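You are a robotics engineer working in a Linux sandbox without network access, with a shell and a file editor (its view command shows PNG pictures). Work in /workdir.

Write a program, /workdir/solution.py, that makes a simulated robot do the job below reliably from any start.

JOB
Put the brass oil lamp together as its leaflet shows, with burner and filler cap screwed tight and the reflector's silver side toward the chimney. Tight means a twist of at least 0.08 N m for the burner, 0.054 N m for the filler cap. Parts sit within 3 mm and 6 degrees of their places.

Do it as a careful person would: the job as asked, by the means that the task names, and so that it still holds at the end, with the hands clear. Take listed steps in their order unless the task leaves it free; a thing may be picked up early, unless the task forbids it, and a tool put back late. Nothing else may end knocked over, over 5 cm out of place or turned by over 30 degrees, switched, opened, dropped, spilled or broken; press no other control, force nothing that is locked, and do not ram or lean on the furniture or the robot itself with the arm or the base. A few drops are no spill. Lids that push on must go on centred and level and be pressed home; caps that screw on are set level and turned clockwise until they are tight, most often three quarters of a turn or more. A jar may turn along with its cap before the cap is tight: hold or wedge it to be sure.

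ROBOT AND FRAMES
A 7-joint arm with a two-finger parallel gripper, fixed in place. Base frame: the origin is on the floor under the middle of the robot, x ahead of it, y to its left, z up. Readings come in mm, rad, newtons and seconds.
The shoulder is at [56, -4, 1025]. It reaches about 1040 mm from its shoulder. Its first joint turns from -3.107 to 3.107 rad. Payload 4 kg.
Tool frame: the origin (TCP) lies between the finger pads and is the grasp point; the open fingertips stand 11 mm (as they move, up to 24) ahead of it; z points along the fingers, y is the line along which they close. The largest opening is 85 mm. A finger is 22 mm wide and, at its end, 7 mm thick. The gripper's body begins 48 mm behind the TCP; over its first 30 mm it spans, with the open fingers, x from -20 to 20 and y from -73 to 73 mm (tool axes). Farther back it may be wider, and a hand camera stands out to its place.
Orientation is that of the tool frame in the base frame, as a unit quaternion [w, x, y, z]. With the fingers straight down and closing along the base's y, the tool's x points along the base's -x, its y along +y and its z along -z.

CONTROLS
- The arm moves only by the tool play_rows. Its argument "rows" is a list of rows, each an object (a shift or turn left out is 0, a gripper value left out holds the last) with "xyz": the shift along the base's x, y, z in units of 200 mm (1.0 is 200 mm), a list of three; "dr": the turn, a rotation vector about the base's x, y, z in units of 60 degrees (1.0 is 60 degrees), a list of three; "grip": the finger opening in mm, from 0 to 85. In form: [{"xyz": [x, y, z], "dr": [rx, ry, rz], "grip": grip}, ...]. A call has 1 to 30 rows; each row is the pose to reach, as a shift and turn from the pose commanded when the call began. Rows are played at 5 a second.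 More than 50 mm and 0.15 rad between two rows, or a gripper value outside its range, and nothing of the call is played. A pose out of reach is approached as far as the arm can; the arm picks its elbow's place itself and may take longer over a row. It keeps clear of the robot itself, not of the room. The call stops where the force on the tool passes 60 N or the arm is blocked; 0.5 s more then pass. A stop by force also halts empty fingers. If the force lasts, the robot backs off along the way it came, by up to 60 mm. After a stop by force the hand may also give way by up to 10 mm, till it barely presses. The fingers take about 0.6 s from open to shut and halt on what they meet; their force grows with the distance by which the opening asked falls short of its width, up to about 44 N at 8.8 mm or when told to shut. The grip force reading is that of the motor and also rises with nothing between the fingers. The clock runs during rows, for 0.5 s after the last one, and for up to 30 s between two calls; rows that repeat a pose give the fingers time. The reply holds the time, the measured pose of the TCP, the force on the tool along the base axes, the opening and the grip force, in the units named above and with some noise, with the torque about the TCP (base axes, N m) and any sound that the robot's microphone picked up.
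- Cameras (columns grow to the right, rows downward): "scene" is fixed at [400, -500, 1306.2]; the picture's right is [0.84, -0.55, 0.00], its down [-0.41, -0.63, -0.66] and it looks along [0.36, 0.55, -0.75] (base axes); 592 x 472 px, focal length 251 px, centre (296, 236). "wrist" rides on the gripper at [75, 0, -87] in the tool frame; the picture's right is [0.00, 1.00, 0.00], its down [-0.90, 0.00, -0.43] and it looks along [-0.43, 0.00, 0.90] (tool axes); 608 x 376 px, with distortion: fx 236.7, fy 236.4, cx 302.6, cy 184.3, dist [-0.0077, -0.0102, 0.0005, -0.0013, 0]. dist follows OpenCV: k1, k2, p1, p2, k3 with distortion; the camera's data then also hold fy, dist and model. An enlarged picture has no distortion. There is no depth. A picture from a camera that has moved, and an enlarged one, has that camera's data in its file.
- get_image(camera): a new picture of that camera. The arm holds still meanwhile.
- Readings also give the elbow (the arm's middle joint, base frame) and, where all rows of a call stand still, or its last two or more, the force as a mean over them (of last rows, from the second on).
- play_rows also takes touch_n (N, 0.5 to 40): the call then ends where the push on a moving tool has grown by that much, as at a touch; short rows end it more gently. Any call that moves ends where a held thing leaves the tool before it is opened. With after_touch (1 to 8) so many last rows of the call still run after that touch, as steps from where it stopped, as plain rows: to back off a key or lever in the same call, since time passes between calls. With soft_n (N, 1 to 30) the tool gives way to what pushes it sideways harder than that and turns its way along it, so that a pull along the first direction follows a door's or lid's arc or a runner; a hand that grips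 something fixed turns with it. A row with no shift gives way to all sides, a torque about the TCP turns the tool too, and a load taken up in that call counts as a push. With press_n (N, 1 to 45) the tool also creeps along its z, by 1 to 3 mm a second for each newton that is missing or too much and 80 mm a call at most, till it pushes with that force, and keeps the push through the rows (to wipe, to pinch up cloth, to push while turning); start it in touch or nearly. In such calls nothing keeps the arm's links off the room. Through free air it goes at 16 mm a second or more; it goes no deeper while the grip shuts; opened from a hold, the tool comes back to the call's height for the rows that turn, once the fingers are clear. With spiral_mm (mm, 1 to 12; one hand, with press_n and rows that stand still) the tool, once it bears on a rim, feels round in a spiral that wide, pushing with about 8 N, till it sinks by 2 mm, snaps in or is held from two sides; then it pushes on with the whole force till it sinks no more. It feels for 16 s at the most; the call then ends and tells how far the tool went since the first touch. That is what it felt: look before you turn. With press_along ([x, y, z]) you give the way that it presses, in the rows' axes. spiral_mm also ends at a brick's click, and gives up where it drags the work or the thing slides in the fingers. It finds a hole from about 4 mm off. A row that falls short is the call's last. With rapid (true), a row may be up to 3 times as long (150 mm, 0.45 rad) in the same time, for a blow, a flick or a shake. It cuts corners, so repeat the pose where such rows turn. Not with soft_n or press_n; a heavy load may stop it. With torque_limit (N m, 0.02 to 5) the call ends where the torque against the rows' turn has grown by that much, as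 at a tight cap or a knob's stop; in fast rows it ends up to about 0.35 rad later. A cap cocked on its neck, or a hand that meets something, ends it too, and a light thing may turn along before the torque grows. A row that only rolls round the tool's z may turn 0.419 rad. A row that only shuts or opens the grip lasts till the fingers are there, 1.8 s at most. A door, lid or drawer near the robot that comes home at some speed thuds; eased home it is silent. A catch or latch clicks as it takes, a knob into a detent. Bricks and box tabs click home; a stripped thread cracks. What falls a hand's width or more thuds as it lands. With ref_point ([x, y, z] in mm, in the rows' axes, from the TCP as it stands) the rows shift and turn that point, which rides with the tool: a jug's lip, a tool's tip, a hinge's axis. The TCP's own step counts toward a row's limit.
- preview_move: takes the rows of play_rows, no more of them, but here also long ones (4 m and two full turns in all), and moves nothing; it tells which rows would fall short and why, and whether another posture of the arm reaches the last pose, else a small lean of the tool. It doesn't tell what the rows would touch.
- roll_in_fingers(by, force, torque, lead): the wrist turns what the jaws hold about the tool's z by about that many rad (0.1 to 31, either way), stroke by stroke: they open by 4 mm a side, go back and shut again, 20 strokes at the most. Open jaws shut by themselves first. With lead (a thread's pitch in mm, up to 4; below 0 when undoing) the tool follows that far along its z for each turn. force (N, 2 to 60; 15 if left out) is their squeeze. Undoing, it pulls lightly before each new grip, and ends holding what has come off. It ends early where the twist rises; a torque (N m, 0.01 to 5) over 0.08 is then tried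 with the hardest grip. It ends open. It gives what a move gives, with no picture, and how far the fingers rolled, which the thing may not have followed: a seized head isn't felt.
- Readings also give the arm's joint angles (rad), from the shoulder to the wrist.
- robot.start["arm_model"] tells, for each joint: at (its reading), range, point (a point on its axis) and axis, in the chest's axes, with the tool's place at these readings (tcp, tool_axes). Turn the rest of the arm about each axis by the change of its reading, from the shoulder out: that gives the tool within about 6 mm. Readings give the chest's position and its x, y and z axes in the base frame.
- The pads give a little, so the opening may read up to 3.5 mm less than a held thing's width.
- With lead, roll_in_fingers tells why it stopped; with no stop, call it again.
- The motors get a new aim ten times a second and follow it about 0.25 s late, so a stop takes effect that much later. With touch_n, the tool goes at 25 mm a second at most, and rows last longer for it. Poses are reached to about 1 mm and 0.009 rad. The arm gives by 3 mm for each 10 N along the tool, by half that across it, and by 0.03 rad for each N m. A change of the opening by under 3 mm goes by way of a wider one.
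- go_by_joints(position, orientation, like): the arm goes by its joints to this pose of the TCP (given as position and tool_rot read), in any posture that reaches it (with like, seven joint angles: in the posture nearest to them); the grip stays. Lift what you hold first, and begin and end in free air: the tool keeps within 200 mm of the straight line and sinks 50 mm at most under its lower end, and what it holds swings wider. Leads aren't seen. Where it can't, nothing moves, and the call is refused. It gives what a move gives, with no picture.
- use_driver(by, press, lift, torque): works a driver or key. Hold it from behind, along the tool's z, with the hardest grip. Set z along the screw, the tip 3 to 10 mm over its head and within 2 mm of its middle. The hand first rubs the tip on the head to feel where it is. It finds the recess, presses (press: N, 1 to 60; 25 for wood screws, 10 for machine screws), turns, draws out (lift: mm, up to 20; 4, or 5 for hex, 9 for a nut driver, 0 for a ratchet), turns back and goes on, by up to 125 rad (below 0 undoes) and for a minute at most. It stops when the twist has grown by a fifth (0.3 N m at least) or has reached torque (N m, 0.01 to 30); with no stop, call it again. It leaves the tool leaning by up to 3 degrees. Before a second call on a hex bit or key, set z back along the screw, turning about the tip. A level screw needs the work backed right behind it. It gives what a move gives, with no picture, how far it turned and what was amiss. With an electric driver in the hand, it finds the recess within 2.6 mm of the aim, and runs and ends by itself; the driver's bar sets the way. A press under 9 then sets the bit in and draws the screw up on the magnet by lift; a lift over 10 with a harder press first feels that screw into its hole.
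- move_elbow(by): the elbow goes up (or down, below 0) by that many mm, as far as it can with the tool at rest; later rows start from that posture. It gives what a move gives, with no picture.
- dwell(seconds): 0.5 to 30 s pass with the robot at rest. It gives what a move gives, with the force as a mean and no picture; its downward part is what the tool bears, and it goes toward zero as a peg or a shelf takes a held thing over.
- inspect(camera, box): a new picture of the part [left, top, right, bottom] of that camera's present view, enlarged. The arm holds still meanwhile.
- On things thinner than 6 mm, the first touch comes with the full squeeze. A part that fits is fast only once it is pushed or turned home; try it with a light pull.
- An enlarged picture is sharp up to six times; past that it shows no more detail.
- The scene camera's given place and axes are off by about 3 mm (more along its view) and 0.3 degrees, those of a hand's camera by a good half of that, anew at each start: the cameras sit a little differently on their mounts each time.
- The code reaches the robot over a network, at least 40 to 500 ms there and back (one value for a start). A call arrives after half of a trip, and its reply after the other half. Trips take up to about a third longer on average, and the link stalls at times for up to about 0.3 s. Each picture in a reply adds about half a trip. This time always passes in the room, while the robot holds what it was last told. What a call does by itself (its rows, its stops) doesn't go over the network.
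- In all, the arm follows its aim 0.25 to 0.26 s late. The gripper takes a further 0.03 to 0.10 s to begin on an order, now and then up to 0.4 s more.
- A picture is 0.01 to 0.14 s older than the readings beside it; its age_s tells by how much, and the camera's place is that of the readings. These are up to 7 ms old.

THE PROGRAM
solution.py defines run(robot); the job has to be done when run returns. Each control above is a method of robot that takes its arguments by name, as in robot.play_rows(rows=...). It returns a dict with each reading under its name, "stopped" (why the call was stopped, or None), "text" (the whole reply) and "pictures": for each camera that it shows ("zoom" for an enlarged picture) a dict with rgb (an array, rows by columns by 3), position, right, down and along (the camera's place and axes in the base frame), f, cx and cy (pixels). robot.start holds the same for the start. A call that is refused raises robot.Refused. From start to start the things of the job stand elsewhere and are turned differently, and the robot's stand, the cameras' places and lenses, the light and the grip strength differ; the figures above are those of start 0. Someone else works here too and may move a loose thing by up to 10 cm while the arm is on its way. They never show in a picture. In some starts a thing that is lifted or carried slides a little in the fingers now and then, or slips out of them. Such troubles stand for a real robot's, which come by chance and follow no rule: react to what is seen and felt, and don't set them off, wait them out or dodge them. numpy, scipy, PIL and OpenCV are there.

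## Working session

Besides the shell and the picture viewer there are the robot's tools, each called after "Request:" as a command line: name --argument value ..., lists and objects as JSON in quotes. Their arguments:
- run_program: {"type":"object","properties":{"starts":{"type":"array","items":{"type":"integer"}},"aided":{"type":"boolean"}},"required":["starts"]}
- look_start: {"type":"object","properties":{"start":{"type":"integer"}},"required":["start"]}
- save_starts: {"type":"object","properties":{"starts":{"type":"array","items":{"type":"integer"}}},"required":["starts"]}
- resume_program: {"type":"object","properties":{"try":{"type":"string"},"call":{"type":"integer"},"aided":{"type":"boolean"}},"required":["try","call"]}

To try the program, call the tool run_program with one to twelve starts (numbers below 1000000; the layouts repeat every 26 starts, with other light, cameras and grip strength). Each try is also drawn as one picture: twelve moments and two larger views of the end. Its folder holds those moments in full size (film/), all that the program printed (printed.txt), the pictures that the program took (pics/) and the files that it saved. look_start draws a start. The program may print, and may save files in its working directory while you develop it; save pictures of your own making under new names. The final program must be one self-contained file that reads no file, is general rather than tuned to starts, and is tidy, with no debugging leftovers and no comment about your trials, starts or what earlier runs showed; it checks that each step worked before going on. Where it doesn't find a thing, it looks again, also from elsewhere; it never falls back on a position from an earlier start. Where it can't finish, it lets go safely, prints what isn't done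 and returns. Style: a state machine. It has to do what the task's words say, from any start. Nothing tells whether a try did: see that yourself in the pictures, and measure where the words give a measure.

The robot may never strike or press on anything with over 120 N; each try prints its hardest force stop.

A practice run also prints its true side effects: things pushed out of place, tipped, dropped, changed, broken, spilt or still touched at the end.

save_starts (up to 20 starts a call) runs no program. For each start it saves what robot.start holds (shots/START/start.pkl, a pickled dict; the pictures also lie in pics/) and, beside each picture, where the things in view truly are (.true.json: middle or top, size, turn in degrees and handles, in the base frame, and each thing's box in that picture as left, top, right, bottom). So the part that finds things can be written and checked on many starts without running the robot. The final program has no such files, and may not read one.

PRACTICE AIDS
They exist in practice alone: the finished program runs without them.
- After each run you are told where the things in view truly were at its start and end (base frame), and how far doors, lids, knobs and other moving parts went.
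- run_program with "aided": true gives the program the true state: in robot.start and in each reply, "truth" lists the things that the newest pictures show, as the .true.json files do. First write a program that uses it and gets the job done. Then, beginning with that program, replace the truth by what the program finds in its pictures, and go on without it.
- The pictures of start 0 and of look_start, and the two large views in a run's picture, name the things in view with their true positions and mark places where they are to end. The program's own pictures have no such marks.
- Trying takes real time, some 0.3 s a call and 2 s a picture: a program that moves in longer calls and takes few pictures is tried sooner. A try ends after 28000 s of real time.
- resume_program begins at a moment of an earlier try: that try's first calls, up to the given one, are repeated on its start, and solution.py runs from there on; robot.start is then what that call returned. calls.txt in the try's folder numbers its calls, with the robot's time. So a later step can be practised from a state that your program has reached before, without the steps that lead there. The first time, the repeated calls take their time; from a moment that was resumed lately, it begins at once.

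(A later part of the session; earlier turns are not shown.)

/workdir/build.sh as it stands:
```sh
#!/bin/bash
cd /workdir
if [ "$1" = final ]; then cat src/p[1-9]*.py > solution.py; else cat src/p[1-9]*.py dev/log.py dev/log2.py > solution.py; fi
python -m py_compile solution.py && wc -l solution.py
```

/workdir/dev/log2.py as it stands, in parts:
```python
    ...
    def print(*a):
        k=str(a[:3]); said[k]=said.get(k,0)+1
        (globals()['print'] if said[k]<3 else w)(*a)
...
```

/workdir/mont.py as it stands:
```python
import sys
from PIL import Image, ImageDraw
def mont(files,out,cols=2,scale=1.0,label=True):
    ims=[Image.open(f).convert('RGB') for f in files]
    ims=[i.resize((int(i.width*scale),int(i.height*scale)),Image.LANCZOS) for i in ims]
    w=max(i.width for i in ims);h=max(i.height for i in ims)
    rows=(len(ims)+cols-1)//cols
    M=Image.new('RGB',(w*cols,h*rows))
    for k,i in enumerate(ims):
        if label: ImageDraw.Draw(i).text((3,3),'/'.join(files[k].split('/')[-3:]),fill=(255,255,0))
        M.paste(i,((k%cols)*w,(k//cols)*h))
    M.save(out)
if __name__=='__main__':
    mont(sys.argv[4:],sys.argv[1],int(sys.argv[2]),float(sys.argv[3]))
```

View /tmp/m.png

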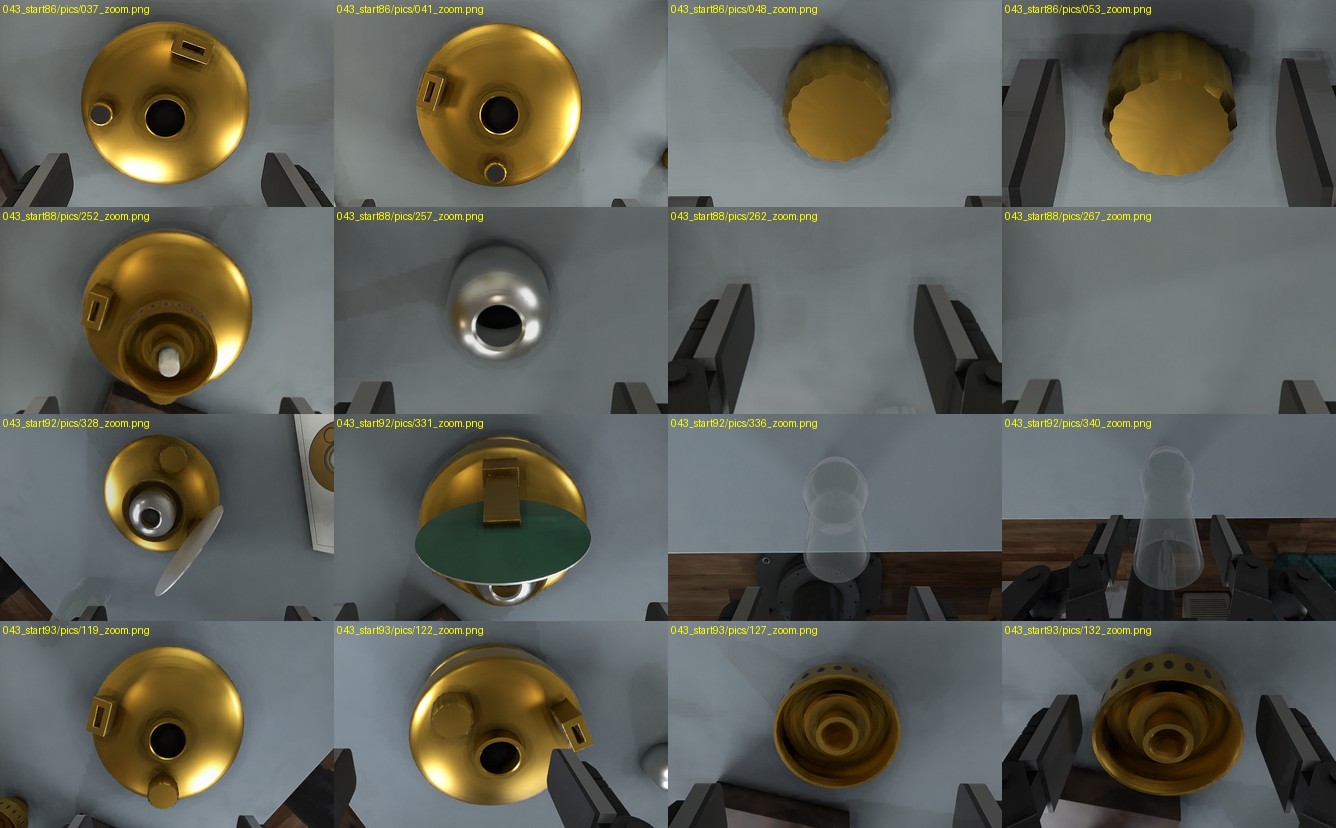

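View /tmp/m2.png

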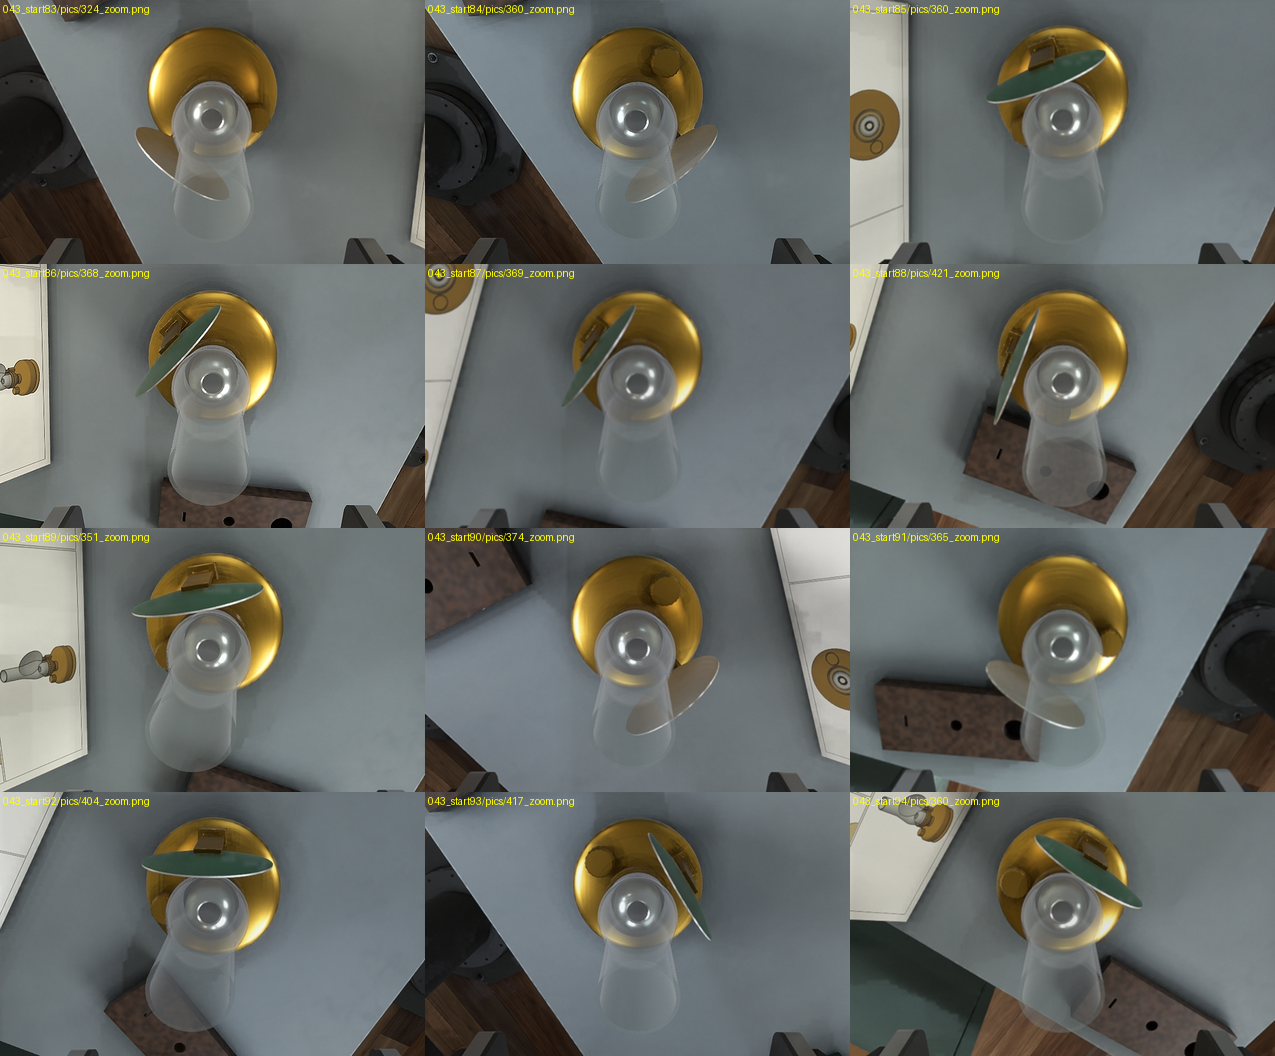

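```bash
cd /workdir && md5sum solution.py keep/solution_043.py && cat > solution.py <<'E'
def run(robot):
    print(robot.start["text"][:700])
E
python - <<'E'
import glob
from mont import mont
r='runs/043_start93'
calls=[l.split() for l in open(r+'/calls.txt')]
ins=[int(l[0]) for l in calls if l[3]=='inspect']
pics=sorted(glob.glob(r+'/pics/*_zoom.png'))
print([(l[0],l[1],l[3][:4]) for l in calls[282:352]])
sel=[p for n,p in zip(ins,pics) if 286<n<345]
print([n for n in ins if 286<n<345])
mont(sel,'/tmp/m.png',4,0.55)
for s in range(83,95):
    calls=[l.split() for l in open(f'runs/043_start{s}/calls.txt')]
    print(s,''.join({'play_rows':'.','inspect':'i','dwell':'D','go_by_joints':'G'}[l[3]] for l in calls[33:]))
E
```

```text
89f36f3466fee79d189cffbad77568de  solution.py
89f36f3466fee79d189cffbad77568de  keep/solution_043.py
[('283', '662.9', 'dwel'), ('284', '664.4', 'play'), ('285', '666.0', 'play'), ('286', '668.2', 'dwel'), ('287', '670.5', 'play'), ('288', '673.2', 'play'), ('289', '675.8', 'play'), ('290', '676.0', 'insp'), ('291', '676.6', 'insp'), ('292', '676.8', 'insp'), ('293', '683.4', 'play'), ('294', '684.4', 'play'), ('295', '684.5', 'insp'), ('296', '685.1', 'insp'), ('297', '685.4', 'insp'), ('298', '691.5', 'play'), ('299', '692.6', 'play'), ('300', '692.8', 'insp'), ('301', '693.3', 'insp'), ('302', '693.5', 'insp'), ('303', '702.9', 'play'), ('304', '704.0', 'play'), ('305', '705.0', 'play'), ('306', '706.1', 'play'), ('307', '707.1', 'play'), ('308', '708.2', 'play'), ('309', '709.3', 'play'), ('310', '713.3', 'play'), ('311', '717.4', 'play'), ('312', '721.4', 'play'), ('313', '725.5', 'play'), ('314', '727.9', 'play'), ('315', '729.6', 'play'), ('316', '731.5', 'play'), ('317', '733.5', 'play'), ('318', '734.6', 'play'), ('319', '734.7', 'insp'),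 ('320', '735.4', 'insp'), ('321', '735.6', 'insp'), ('322', '741.5', 'play'), ('323', '742.6', 'play'), ('324', '742.7', 'insp'), ('325', '743.3', 'insp'), ('326', '743.6', 'insp'), ('327', '753.2', 'play'), ('328', '754.2', 'play'), ('329', '755.3', 'play'), ('330', '756.3', 'play'), ('331', '757.4', 'play'), ('332', '758.5', 'play'), ('333', '759.5', 'play'), ('334', '764.2', 'play'), ('335', '765.5', 'play'), ('336', '767.1', 'play'), ('337', '768.6', 'play'), ('338', '769.6', 'play'), ('339', '772.1', 'play'), ('340', '772.2', 'insp'), ('341', '773.4', 'play'), ('342', '778.5', 'play'), ('343', '778.6', 'insp'), ('344', '781.3', 'play'), ('345', '782.4', 'play'), ('346', '786.2', 'play'), ('347', '786.4', 'insp'), ('348', '790.5', 'play'), ('349', '793.5', 'play'), ('350', '793.7', 'insp'), ('351', '796.0', 'dwel'), ('352', '797.3', 'play')]
[290, 291, 292, 295, 296, 297, 300, 301, 302, 319, 320, 321, 324, 325, 326, 340, 343]
83 ...i..iD.....iii................i............i.............i.i....i..iD..D...iii...........i...........i...........i............i.i.....i..iD..D...iii.......i..i....i..iD....iii........i.i....i...iD..D...iii.............i.i...i...iD.....iii...........i.i..
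84 ..i..iD.....iii............i............i.............i.............i.i....i..iD..D...iii.............i...........i...........i............i.............i.i.....i....iD..D...iii.........i.i....i.....iD....iii........i.i....i.....iD..D...iii.........i..i...i...iD.....iii...............i..i..
85 .....i...iD.....iii..............i.............i............i.i....i...iD..D....iii.........i................i.............i.............i..........i.i.....i...iD..D...iii............i.i....i....iD....iii............i..i.....i....iD..D...iii...........i..i...i.......iD....iii........i.i..
86 ....i...iD.......Gi.i.i..i..i.i.i.i....i....iD.....iii.............i...........i.............i.i....i..iD..D...iii..............i..........i...........i...........i..i.....i.....iD..D...iii............i..i....i...iD....iii........i.i.....i...iD..D...iii.............i.i...i...iD.....iii........i.i..
87 ..i....iD.....iii..........i...........i............i.i....i..iD..D...iii.................i...........i...........i...........i.i.....i...iD..D...iii.............i.i....i....iD....iii........i.i...i........i....i..iD..D...iii................iii..iii..............i.i...i..iD....iii..........i.i..
88 ...i...iD.....iii........i............i............i............i...i....i..iD..D...iii........i...........i.............i...........i............i..i.....i..iD..D...iii...........i..i....i....i....i...Gi.i..i..i..i.i.i..i....i......iD....iii........i.i...i........i....i...iD..D...iii..iii................i.i...i...iD....iii................i..i..
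89 .....i.....iD....iii.........i............i...........i............i.i....i.....iD..D...iii................i..........i...........i..............i..i....i..iD..D...iii..........i.i....i.....iD....iii........i.i.....i.....iD..D...iii...........i.i...i...iD.....iii...........i..i..
90 ....i...iD......iii.................i...........i..........i....................i............i.i....i....iD..D....iii...............i..........i...........i.............i..i....i...iD..D....iii........i..i....i.......iD....iii.........i.i....i...iD..D..iii........i.i...i...iD.....iii............i..i..
91 ...i..iD.....iii...............i..........i.........i...........i.i.....i..iD..D...iii.............i..........i............i............i...........i.i....i..iD..D...iii.............i.i....i..iD....iii.............i.i.....i......iD..D..iii.........i.i...i.......iD....iii...............i.i..
92 ...i....iD.....iii..............i.........i............i............i.i....i..iD..D...iii.........i...........i..........i..............i.i.....i...iD..D...iii..........i.i....i..iD....iii........i.i....i..iD..D...iii.iii................iii................i..i...i...iD........G.i.i.i.i..i..i.i.i....i...iD....iii.............i.i..
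93 ..i....i...iD.....iii.................i...........i............i.i....i...iD.......Gi.i..i..i..i..i.i.i....i.......iD..D....iii...........i............i............i............i.i.....i..iD..D...iii........i..i....i...iD....iii.........i.i....i...iD..D...iii..iii..iii................iii..iii.............i..i...i..iD....iii.............i.i..
94 ....i...iD......iii.............i.............i............i............i.i....i....iD..D....iii................i.............i...........i................i.i.....i.......iD..D....iii............i.i....i...iD....iii...........i.i....i...iD..D..iii...........i.i...i..iD.....iii.......i.i..
```

Request:
resume_program --try "043_start86" --call 45

```text
start 86: the program ran to its end; ended at 138 s after 0 calls; force stops 0; side effects: none; picture: runs/044_start86/film.png
truly, at the start (base frame, mm): lamp base middle [683.0, -118.0, 777.0], turned -121.0 degrees; round wick middle [619.0, 73.0, 767.0], turned -83.0 degrees; flame dome middle [655.0, -300.0, 757.0], turned 118.0 degrees; round reflector middle [669.0, 79.0, 803.0], turned -83.0 degrees; glass chimney middle [746.0, -338.0, 822.0], turned -147.0 degrees; filler cap middle [538.0, -41.0, 747.0], turned 67.0 degrees; burner middle [525.0, -185.0, 762.0], turned -94.0 degrees; lamp parts block middle [614.0, 73.0, 751.0], turned -83.0 degrees
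truly, at the end (base frame, mm): lamp base middle [683.0, -118.0, 777.0], turned -121.0 degrees; round wick middle [619.0, 73.0, 767.0], turned -83.0 degrees; flame dome middle [655.0, -300.0, 757.0], turned 118.0 degrees; round reflector middle [669.0, 79.0, 803.0], turned -83.0 degrees; glass chimney middle [746.0, -338.0, 822.0], turned -147.0 degrees; filler cap middle [538.0, -53.0, 747.0], turned 75.0 degrees; burner middle [525.0, -185.0, 762.0], turned -94.0 degrees; lamp parts block middle [614.0, 73.0, 751.0], turned -83.0 degrees; oil lamp leaflet middle [950.0, -146.0, 873.0], turned -86.0 degrees; painted rose tin middle [690.0, -445.0, 751.0], turned 0.0 degrees
truly, parts that move: brown mailer left inner wall turns from 90 (shut) to 0 (open) degrees: -0 at the start, -0 to -0 on the way, -0 at the end; brown mailer left wall top turns from 90 (shut) to 0 (open) degrees: -0 at the start, -0 to -0 on the way, -0 at the end; brown mailer left outer wall turns from 90 (shut) to 0 (open) degrees: -0 at the start, -0 to -0 on the way, -0 at the end
clock: 138.1
position: [538.6, -40.2, 795.6]
tool_rot: [0.003, 1.0, -0.001, 0.002]
contact_force: [-0.3, -0.6, 0.4]
ft_torque: [-0.02, -0.02, 0.02]
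finger_gap: 0.0
grasp_force: 20.4
joint angles: [-0.077, 0.71, 0.012, 1.723, -0.007, 0.705, 0.089]
elbow: [332.4, -26.2, 1342.6]
joints allow a turn about the tool's z of: [4.014, -3.84]
chest position: [-0.1, -0.1, 1024.8]
chest axes: [[1.0, 0.0, 0.0], [0.0, 1.0, 0.0], [0.0, 0.0, 1.0]]
```

Request:
resume_program --try "043_start93" --call 111

```text
start 93: the program ran to its end; ended at 285 s after 0 calls; force stops 0; side effects: oil lamp burner is still touched; picture: runs/045_start93/film.png
truly, at the start (base frame, mm): lamp base middle [544.0, -12.0, 777.0], turned -83.0 degrees; round wick middle [502.0, 168.0, 767.0], turned -91.0 degrees; flame dome middle [676.0, -118.0, 757.0], turned -105.0 degrees; round reflector middle [552.0, 167.0, 803.0], turned -91.0 degrees; glass chimney middle [622.0, -253.0, 822.0], turned 127.0 degrees; filler cap middle [598.0, -143.0, 747.0], turned -145.0 degrees; burner middle [654.0, 152.0, 762.0], turned -128.0 degrees; painted rose tin middle [640.0, -345.0, 751.0], turned 0.0 degrees; brown mailer left inner wall middle [530.0, -444.0, 741.0], turned to -0.0 degrees (shut 90.0, open 0.0); brown mailer left wall top middle [530.0, -470.0, 741.0], turned to -0.0 degrees (shut 90.0, open 0.0); brown mailer left outer wall middle [530.0, -497.0, 741.0], turned to -0.0 degrees (shut 90.0, open 0.0); brown mailer left front ear middle [461.0, -505.0, 741.0], turned to -0.0 degrees (shut 90.0, open 0.0); brown mailer left back ear middle [599.0, -505.0, 741.0], turned to 0.0 degrees (shut 90.0, open 0.0)
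truly, at the end (base frame, mm): lamp base middle [544.0, -12.0, 777.0], turned -83.0 degrees; flame dome middle [676.0, -118.0, 757.0], turned -105.0 degrees; round reflector middle [552.0, 167.0, 803.0], turned -91.0 degrees; glass chimney middle [622.0, -253.0, 822.0], turned 127.0 degrees; filler cap middle [527.0, 26.0, 803.0], turned 12.0 degrees; burner middle [663.0, 127.0, 771.0], turned -137.0 degrees; lamp parts block middle [497.0, 168.0, 751.0], turned -91.0 degrees; oil lamp leaflet middle [906.0, -13.0, 873.0], turned -93.0 degrees; blender middle [860.0, 460.0, 975.0], turned 90.0 degrees; blender drive middle [860.0, 460.0, 1046.0], turned to -0.0 degrees (shut 0.0, open 180.0)
truly, parts that move: brown mailer left inner wall turns from 90 (shut) to 0 (open) degrees: -0 at the start, -0 to -0 on the way, -0 at the end; brown mailer left wall top turns from 90 (shut) to 0 (open) degrees: -0 at the start, -0 to -0 on the way, -0 at the end; brown mailer left outer wall turns from 90 (shut) to 0 (open) degrees: -0 at the start, -0 to -0 on the way, -0 at the end; brown mailer left front ear turns from 90 (shut) to 0 (open) degrees: -0 at the start, -0 to -0 on the way, -0 at the end; brown mailer left back ear turns from 90 (shut) to 0 (open) degrees: 0 at the start, 0 to 0 on the way, 0 at the end; brown mailer left lid wing turns from 90 (shut) to 0 (open) degrees: 0 at the start, 0 to 0 on the way, 0 at the end; blender drive turns from 0 (shut) to 180 (open) degrees: -0 at the start, -0 to -0 on the way, -0 at the end; brown mailer front wall turns from 90 (shut) to 0 (open) degrees: 0 at the start, 0 to 0 on the way, 0 at the end
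clock: 285.1
position: [653.3, 151.2, 809.0]
tool_rot: [0.004, 0.992, 0.129, 0.0]
contact_force: [0.1, -0.1, 0.5]
ft_torque: [0.01, 0.0, 0.0]
finger_gap: 5.0
grasp_force: 29.4
joint angles: [0.281, 0.937, 0.066, 1.148, -0.052, 1.058, 0.04]
elbow: [386.7, 88.2, 1272.0]
joints allow a turn about the tool's z of: [3.665, -3.491]
chest position: [-0.1, 0.0, 1024.7]
chest axes: [[1.0, 0.0, 0.0], [0.0, 1.0, 0.0], [0.0, 0.0, 1.0]]
```

Request:
resume_program --try "043_start92" --call 305

```text
start 92: the program ran to its end; ended at 710 s after 0 calls; force stops 0; side effects: none; picture: runs/046_start92/film.png
truly, at the start (base frame, mm): lamp base middle [718.0, 12.0, 777.0], turned -152.0 degrees; round wick middle [680.0, 194.0, 767.0], turned -119.0 degrees; flame dome middle [594.0, -222.0, 757.0], turned -128.0 degrees; round reflector middle [724.0, 169.0, 803.0], turned -119.0 degrees; glass chimney middle [560.0, -59.0, 822.0], turned -162.0 degrees; filler cap middle [661.0, -277.0, 747.0], turned 169.0 degrees; burner middle [573.0, 175.0, 762.0], turned -172.0 degrees; lamp parts block middle [676.0, 196.0, 751.0], turned -119.0 degrees
truly, at the end (base frame, mm): lamp base middle [720.0, 13.0, 777.0], turned -155.0 degrees; round wick middle [720.0, 13.0, 832.0], turned 101.0 degrees; flame dome middle [719.0, 13.0, 844.0], turned -110.0 degrees; round reflector middle [737.0, -24.0, 855.0], turned -155.0 degrees; glass chimney middle [559.0, -55.0, 823.0], turned -165.0 degrees; burner middle [720.0, 13.0, 820.0], turned 48.0 degrees; lamp parts block middle [674.0, 198.0, 751.0], turned -119.0 degrees; painted rose tin middle [740.0, -295.0, 751.0], turned 0.0 degrees
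truly, parts that move: brown mailer left inner wall turns from 90 (shut) to 0 (open) degrees: -0 at the start, -0 to -0 on the way, -0 at the end; brown mailer left wall top turns from 90 (shut) to 0 (open) degrees: -0 at the start, -0 to -0 on the way, -0 at the end; brown mailer left outer wall turns from 90 (shut) to 0 (open) degrees: -0 at the start, -0 to -0 on the way, -0 at the end; brown mailer left front ear turns from 90 (shut) to 0 (open) degrees: -0 at the start, -0 to -0 on the way, -0 at the end; brown mailer left back ear turns from 90 (shut) to 0 (open) degrees: 0 at the start, 0 to 0 on the way, 0 at the end; brown mailer front wall turns from 90 (shut) to 0 (open) degrees: 0 at the start, 0 to 0 on the way, 0 at the end; brown mailer left lid wing turns from 90 (shut) to 0 (open) degrees: 0 at the start, 0 to 0 on the way, 0 at the end; brown mailer back wall turns from 90 (shut) to 0 (open) degrees: -0 at the start, -0 to -0 on the way, -0 at the end
clock: 709.6
position: [559.9, -59.2, 1034.9]
tool_rot: [-0.002, 1.0, -0.002, 0.0]
contact_force: [0.4, -0.9, 0.7]
ft_torque: [0.01, -0.02, 0.01]
finger_gap: 0.1
grasp_force: 32.6
joint angles: [-0.164, 0.482, -0.068, 1.262, 0.028, 1.4, 0.093]
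elbow: [251.2, -35.8, 1396.6]
joints allow a turn about the tool's z of: [4.014, -3.665]
chest position: [-0.0, -0.1, 1024.7]
chest axes: [[1.0, 0.0, 0.0001], [0.0, 1.0, 0.0], [-0.0001, 0.0, 1.0]]
stopped in row 9: the held thing left the tool; the commanded pose is now the measured one
```

View /tmp/m.png

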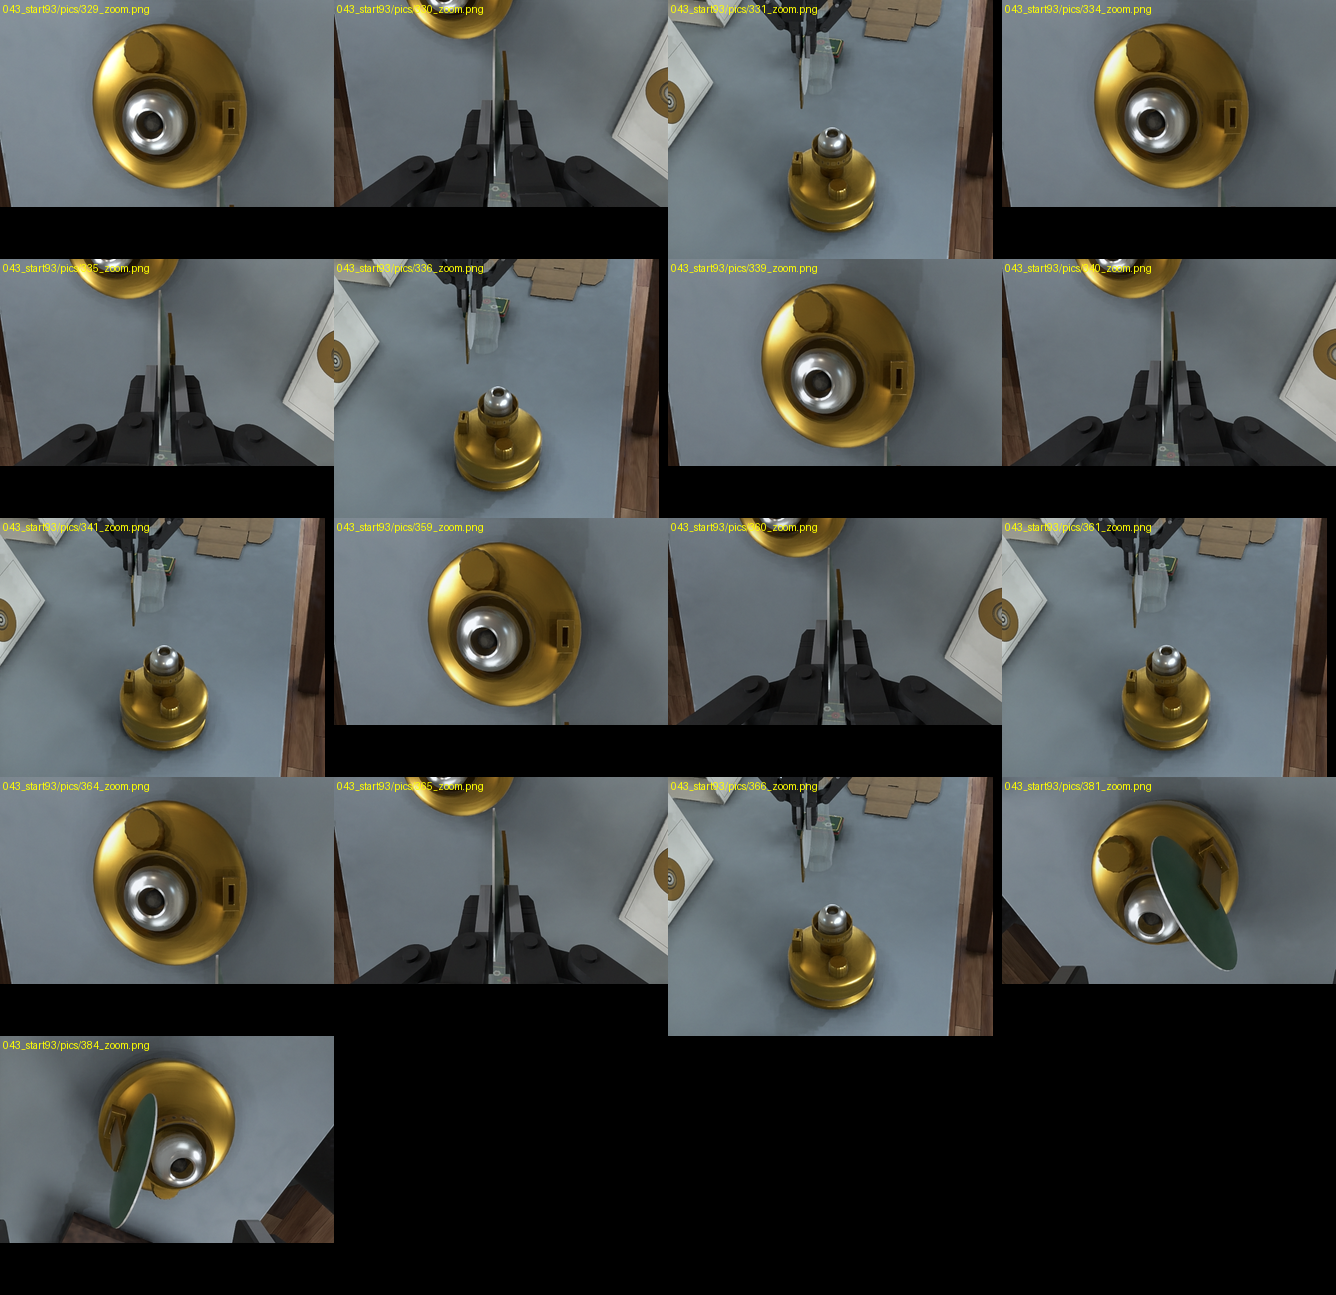

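```bash
cd /workdir && ./build.sh final && md5sum solution.py keep/solution_043.py
```

```text
1757 solution.py
89f36f3466fee79d189cffbad77568de  solution.py
89f36f3466fee79d189cffbad77568de  keep/solution_043.py
```

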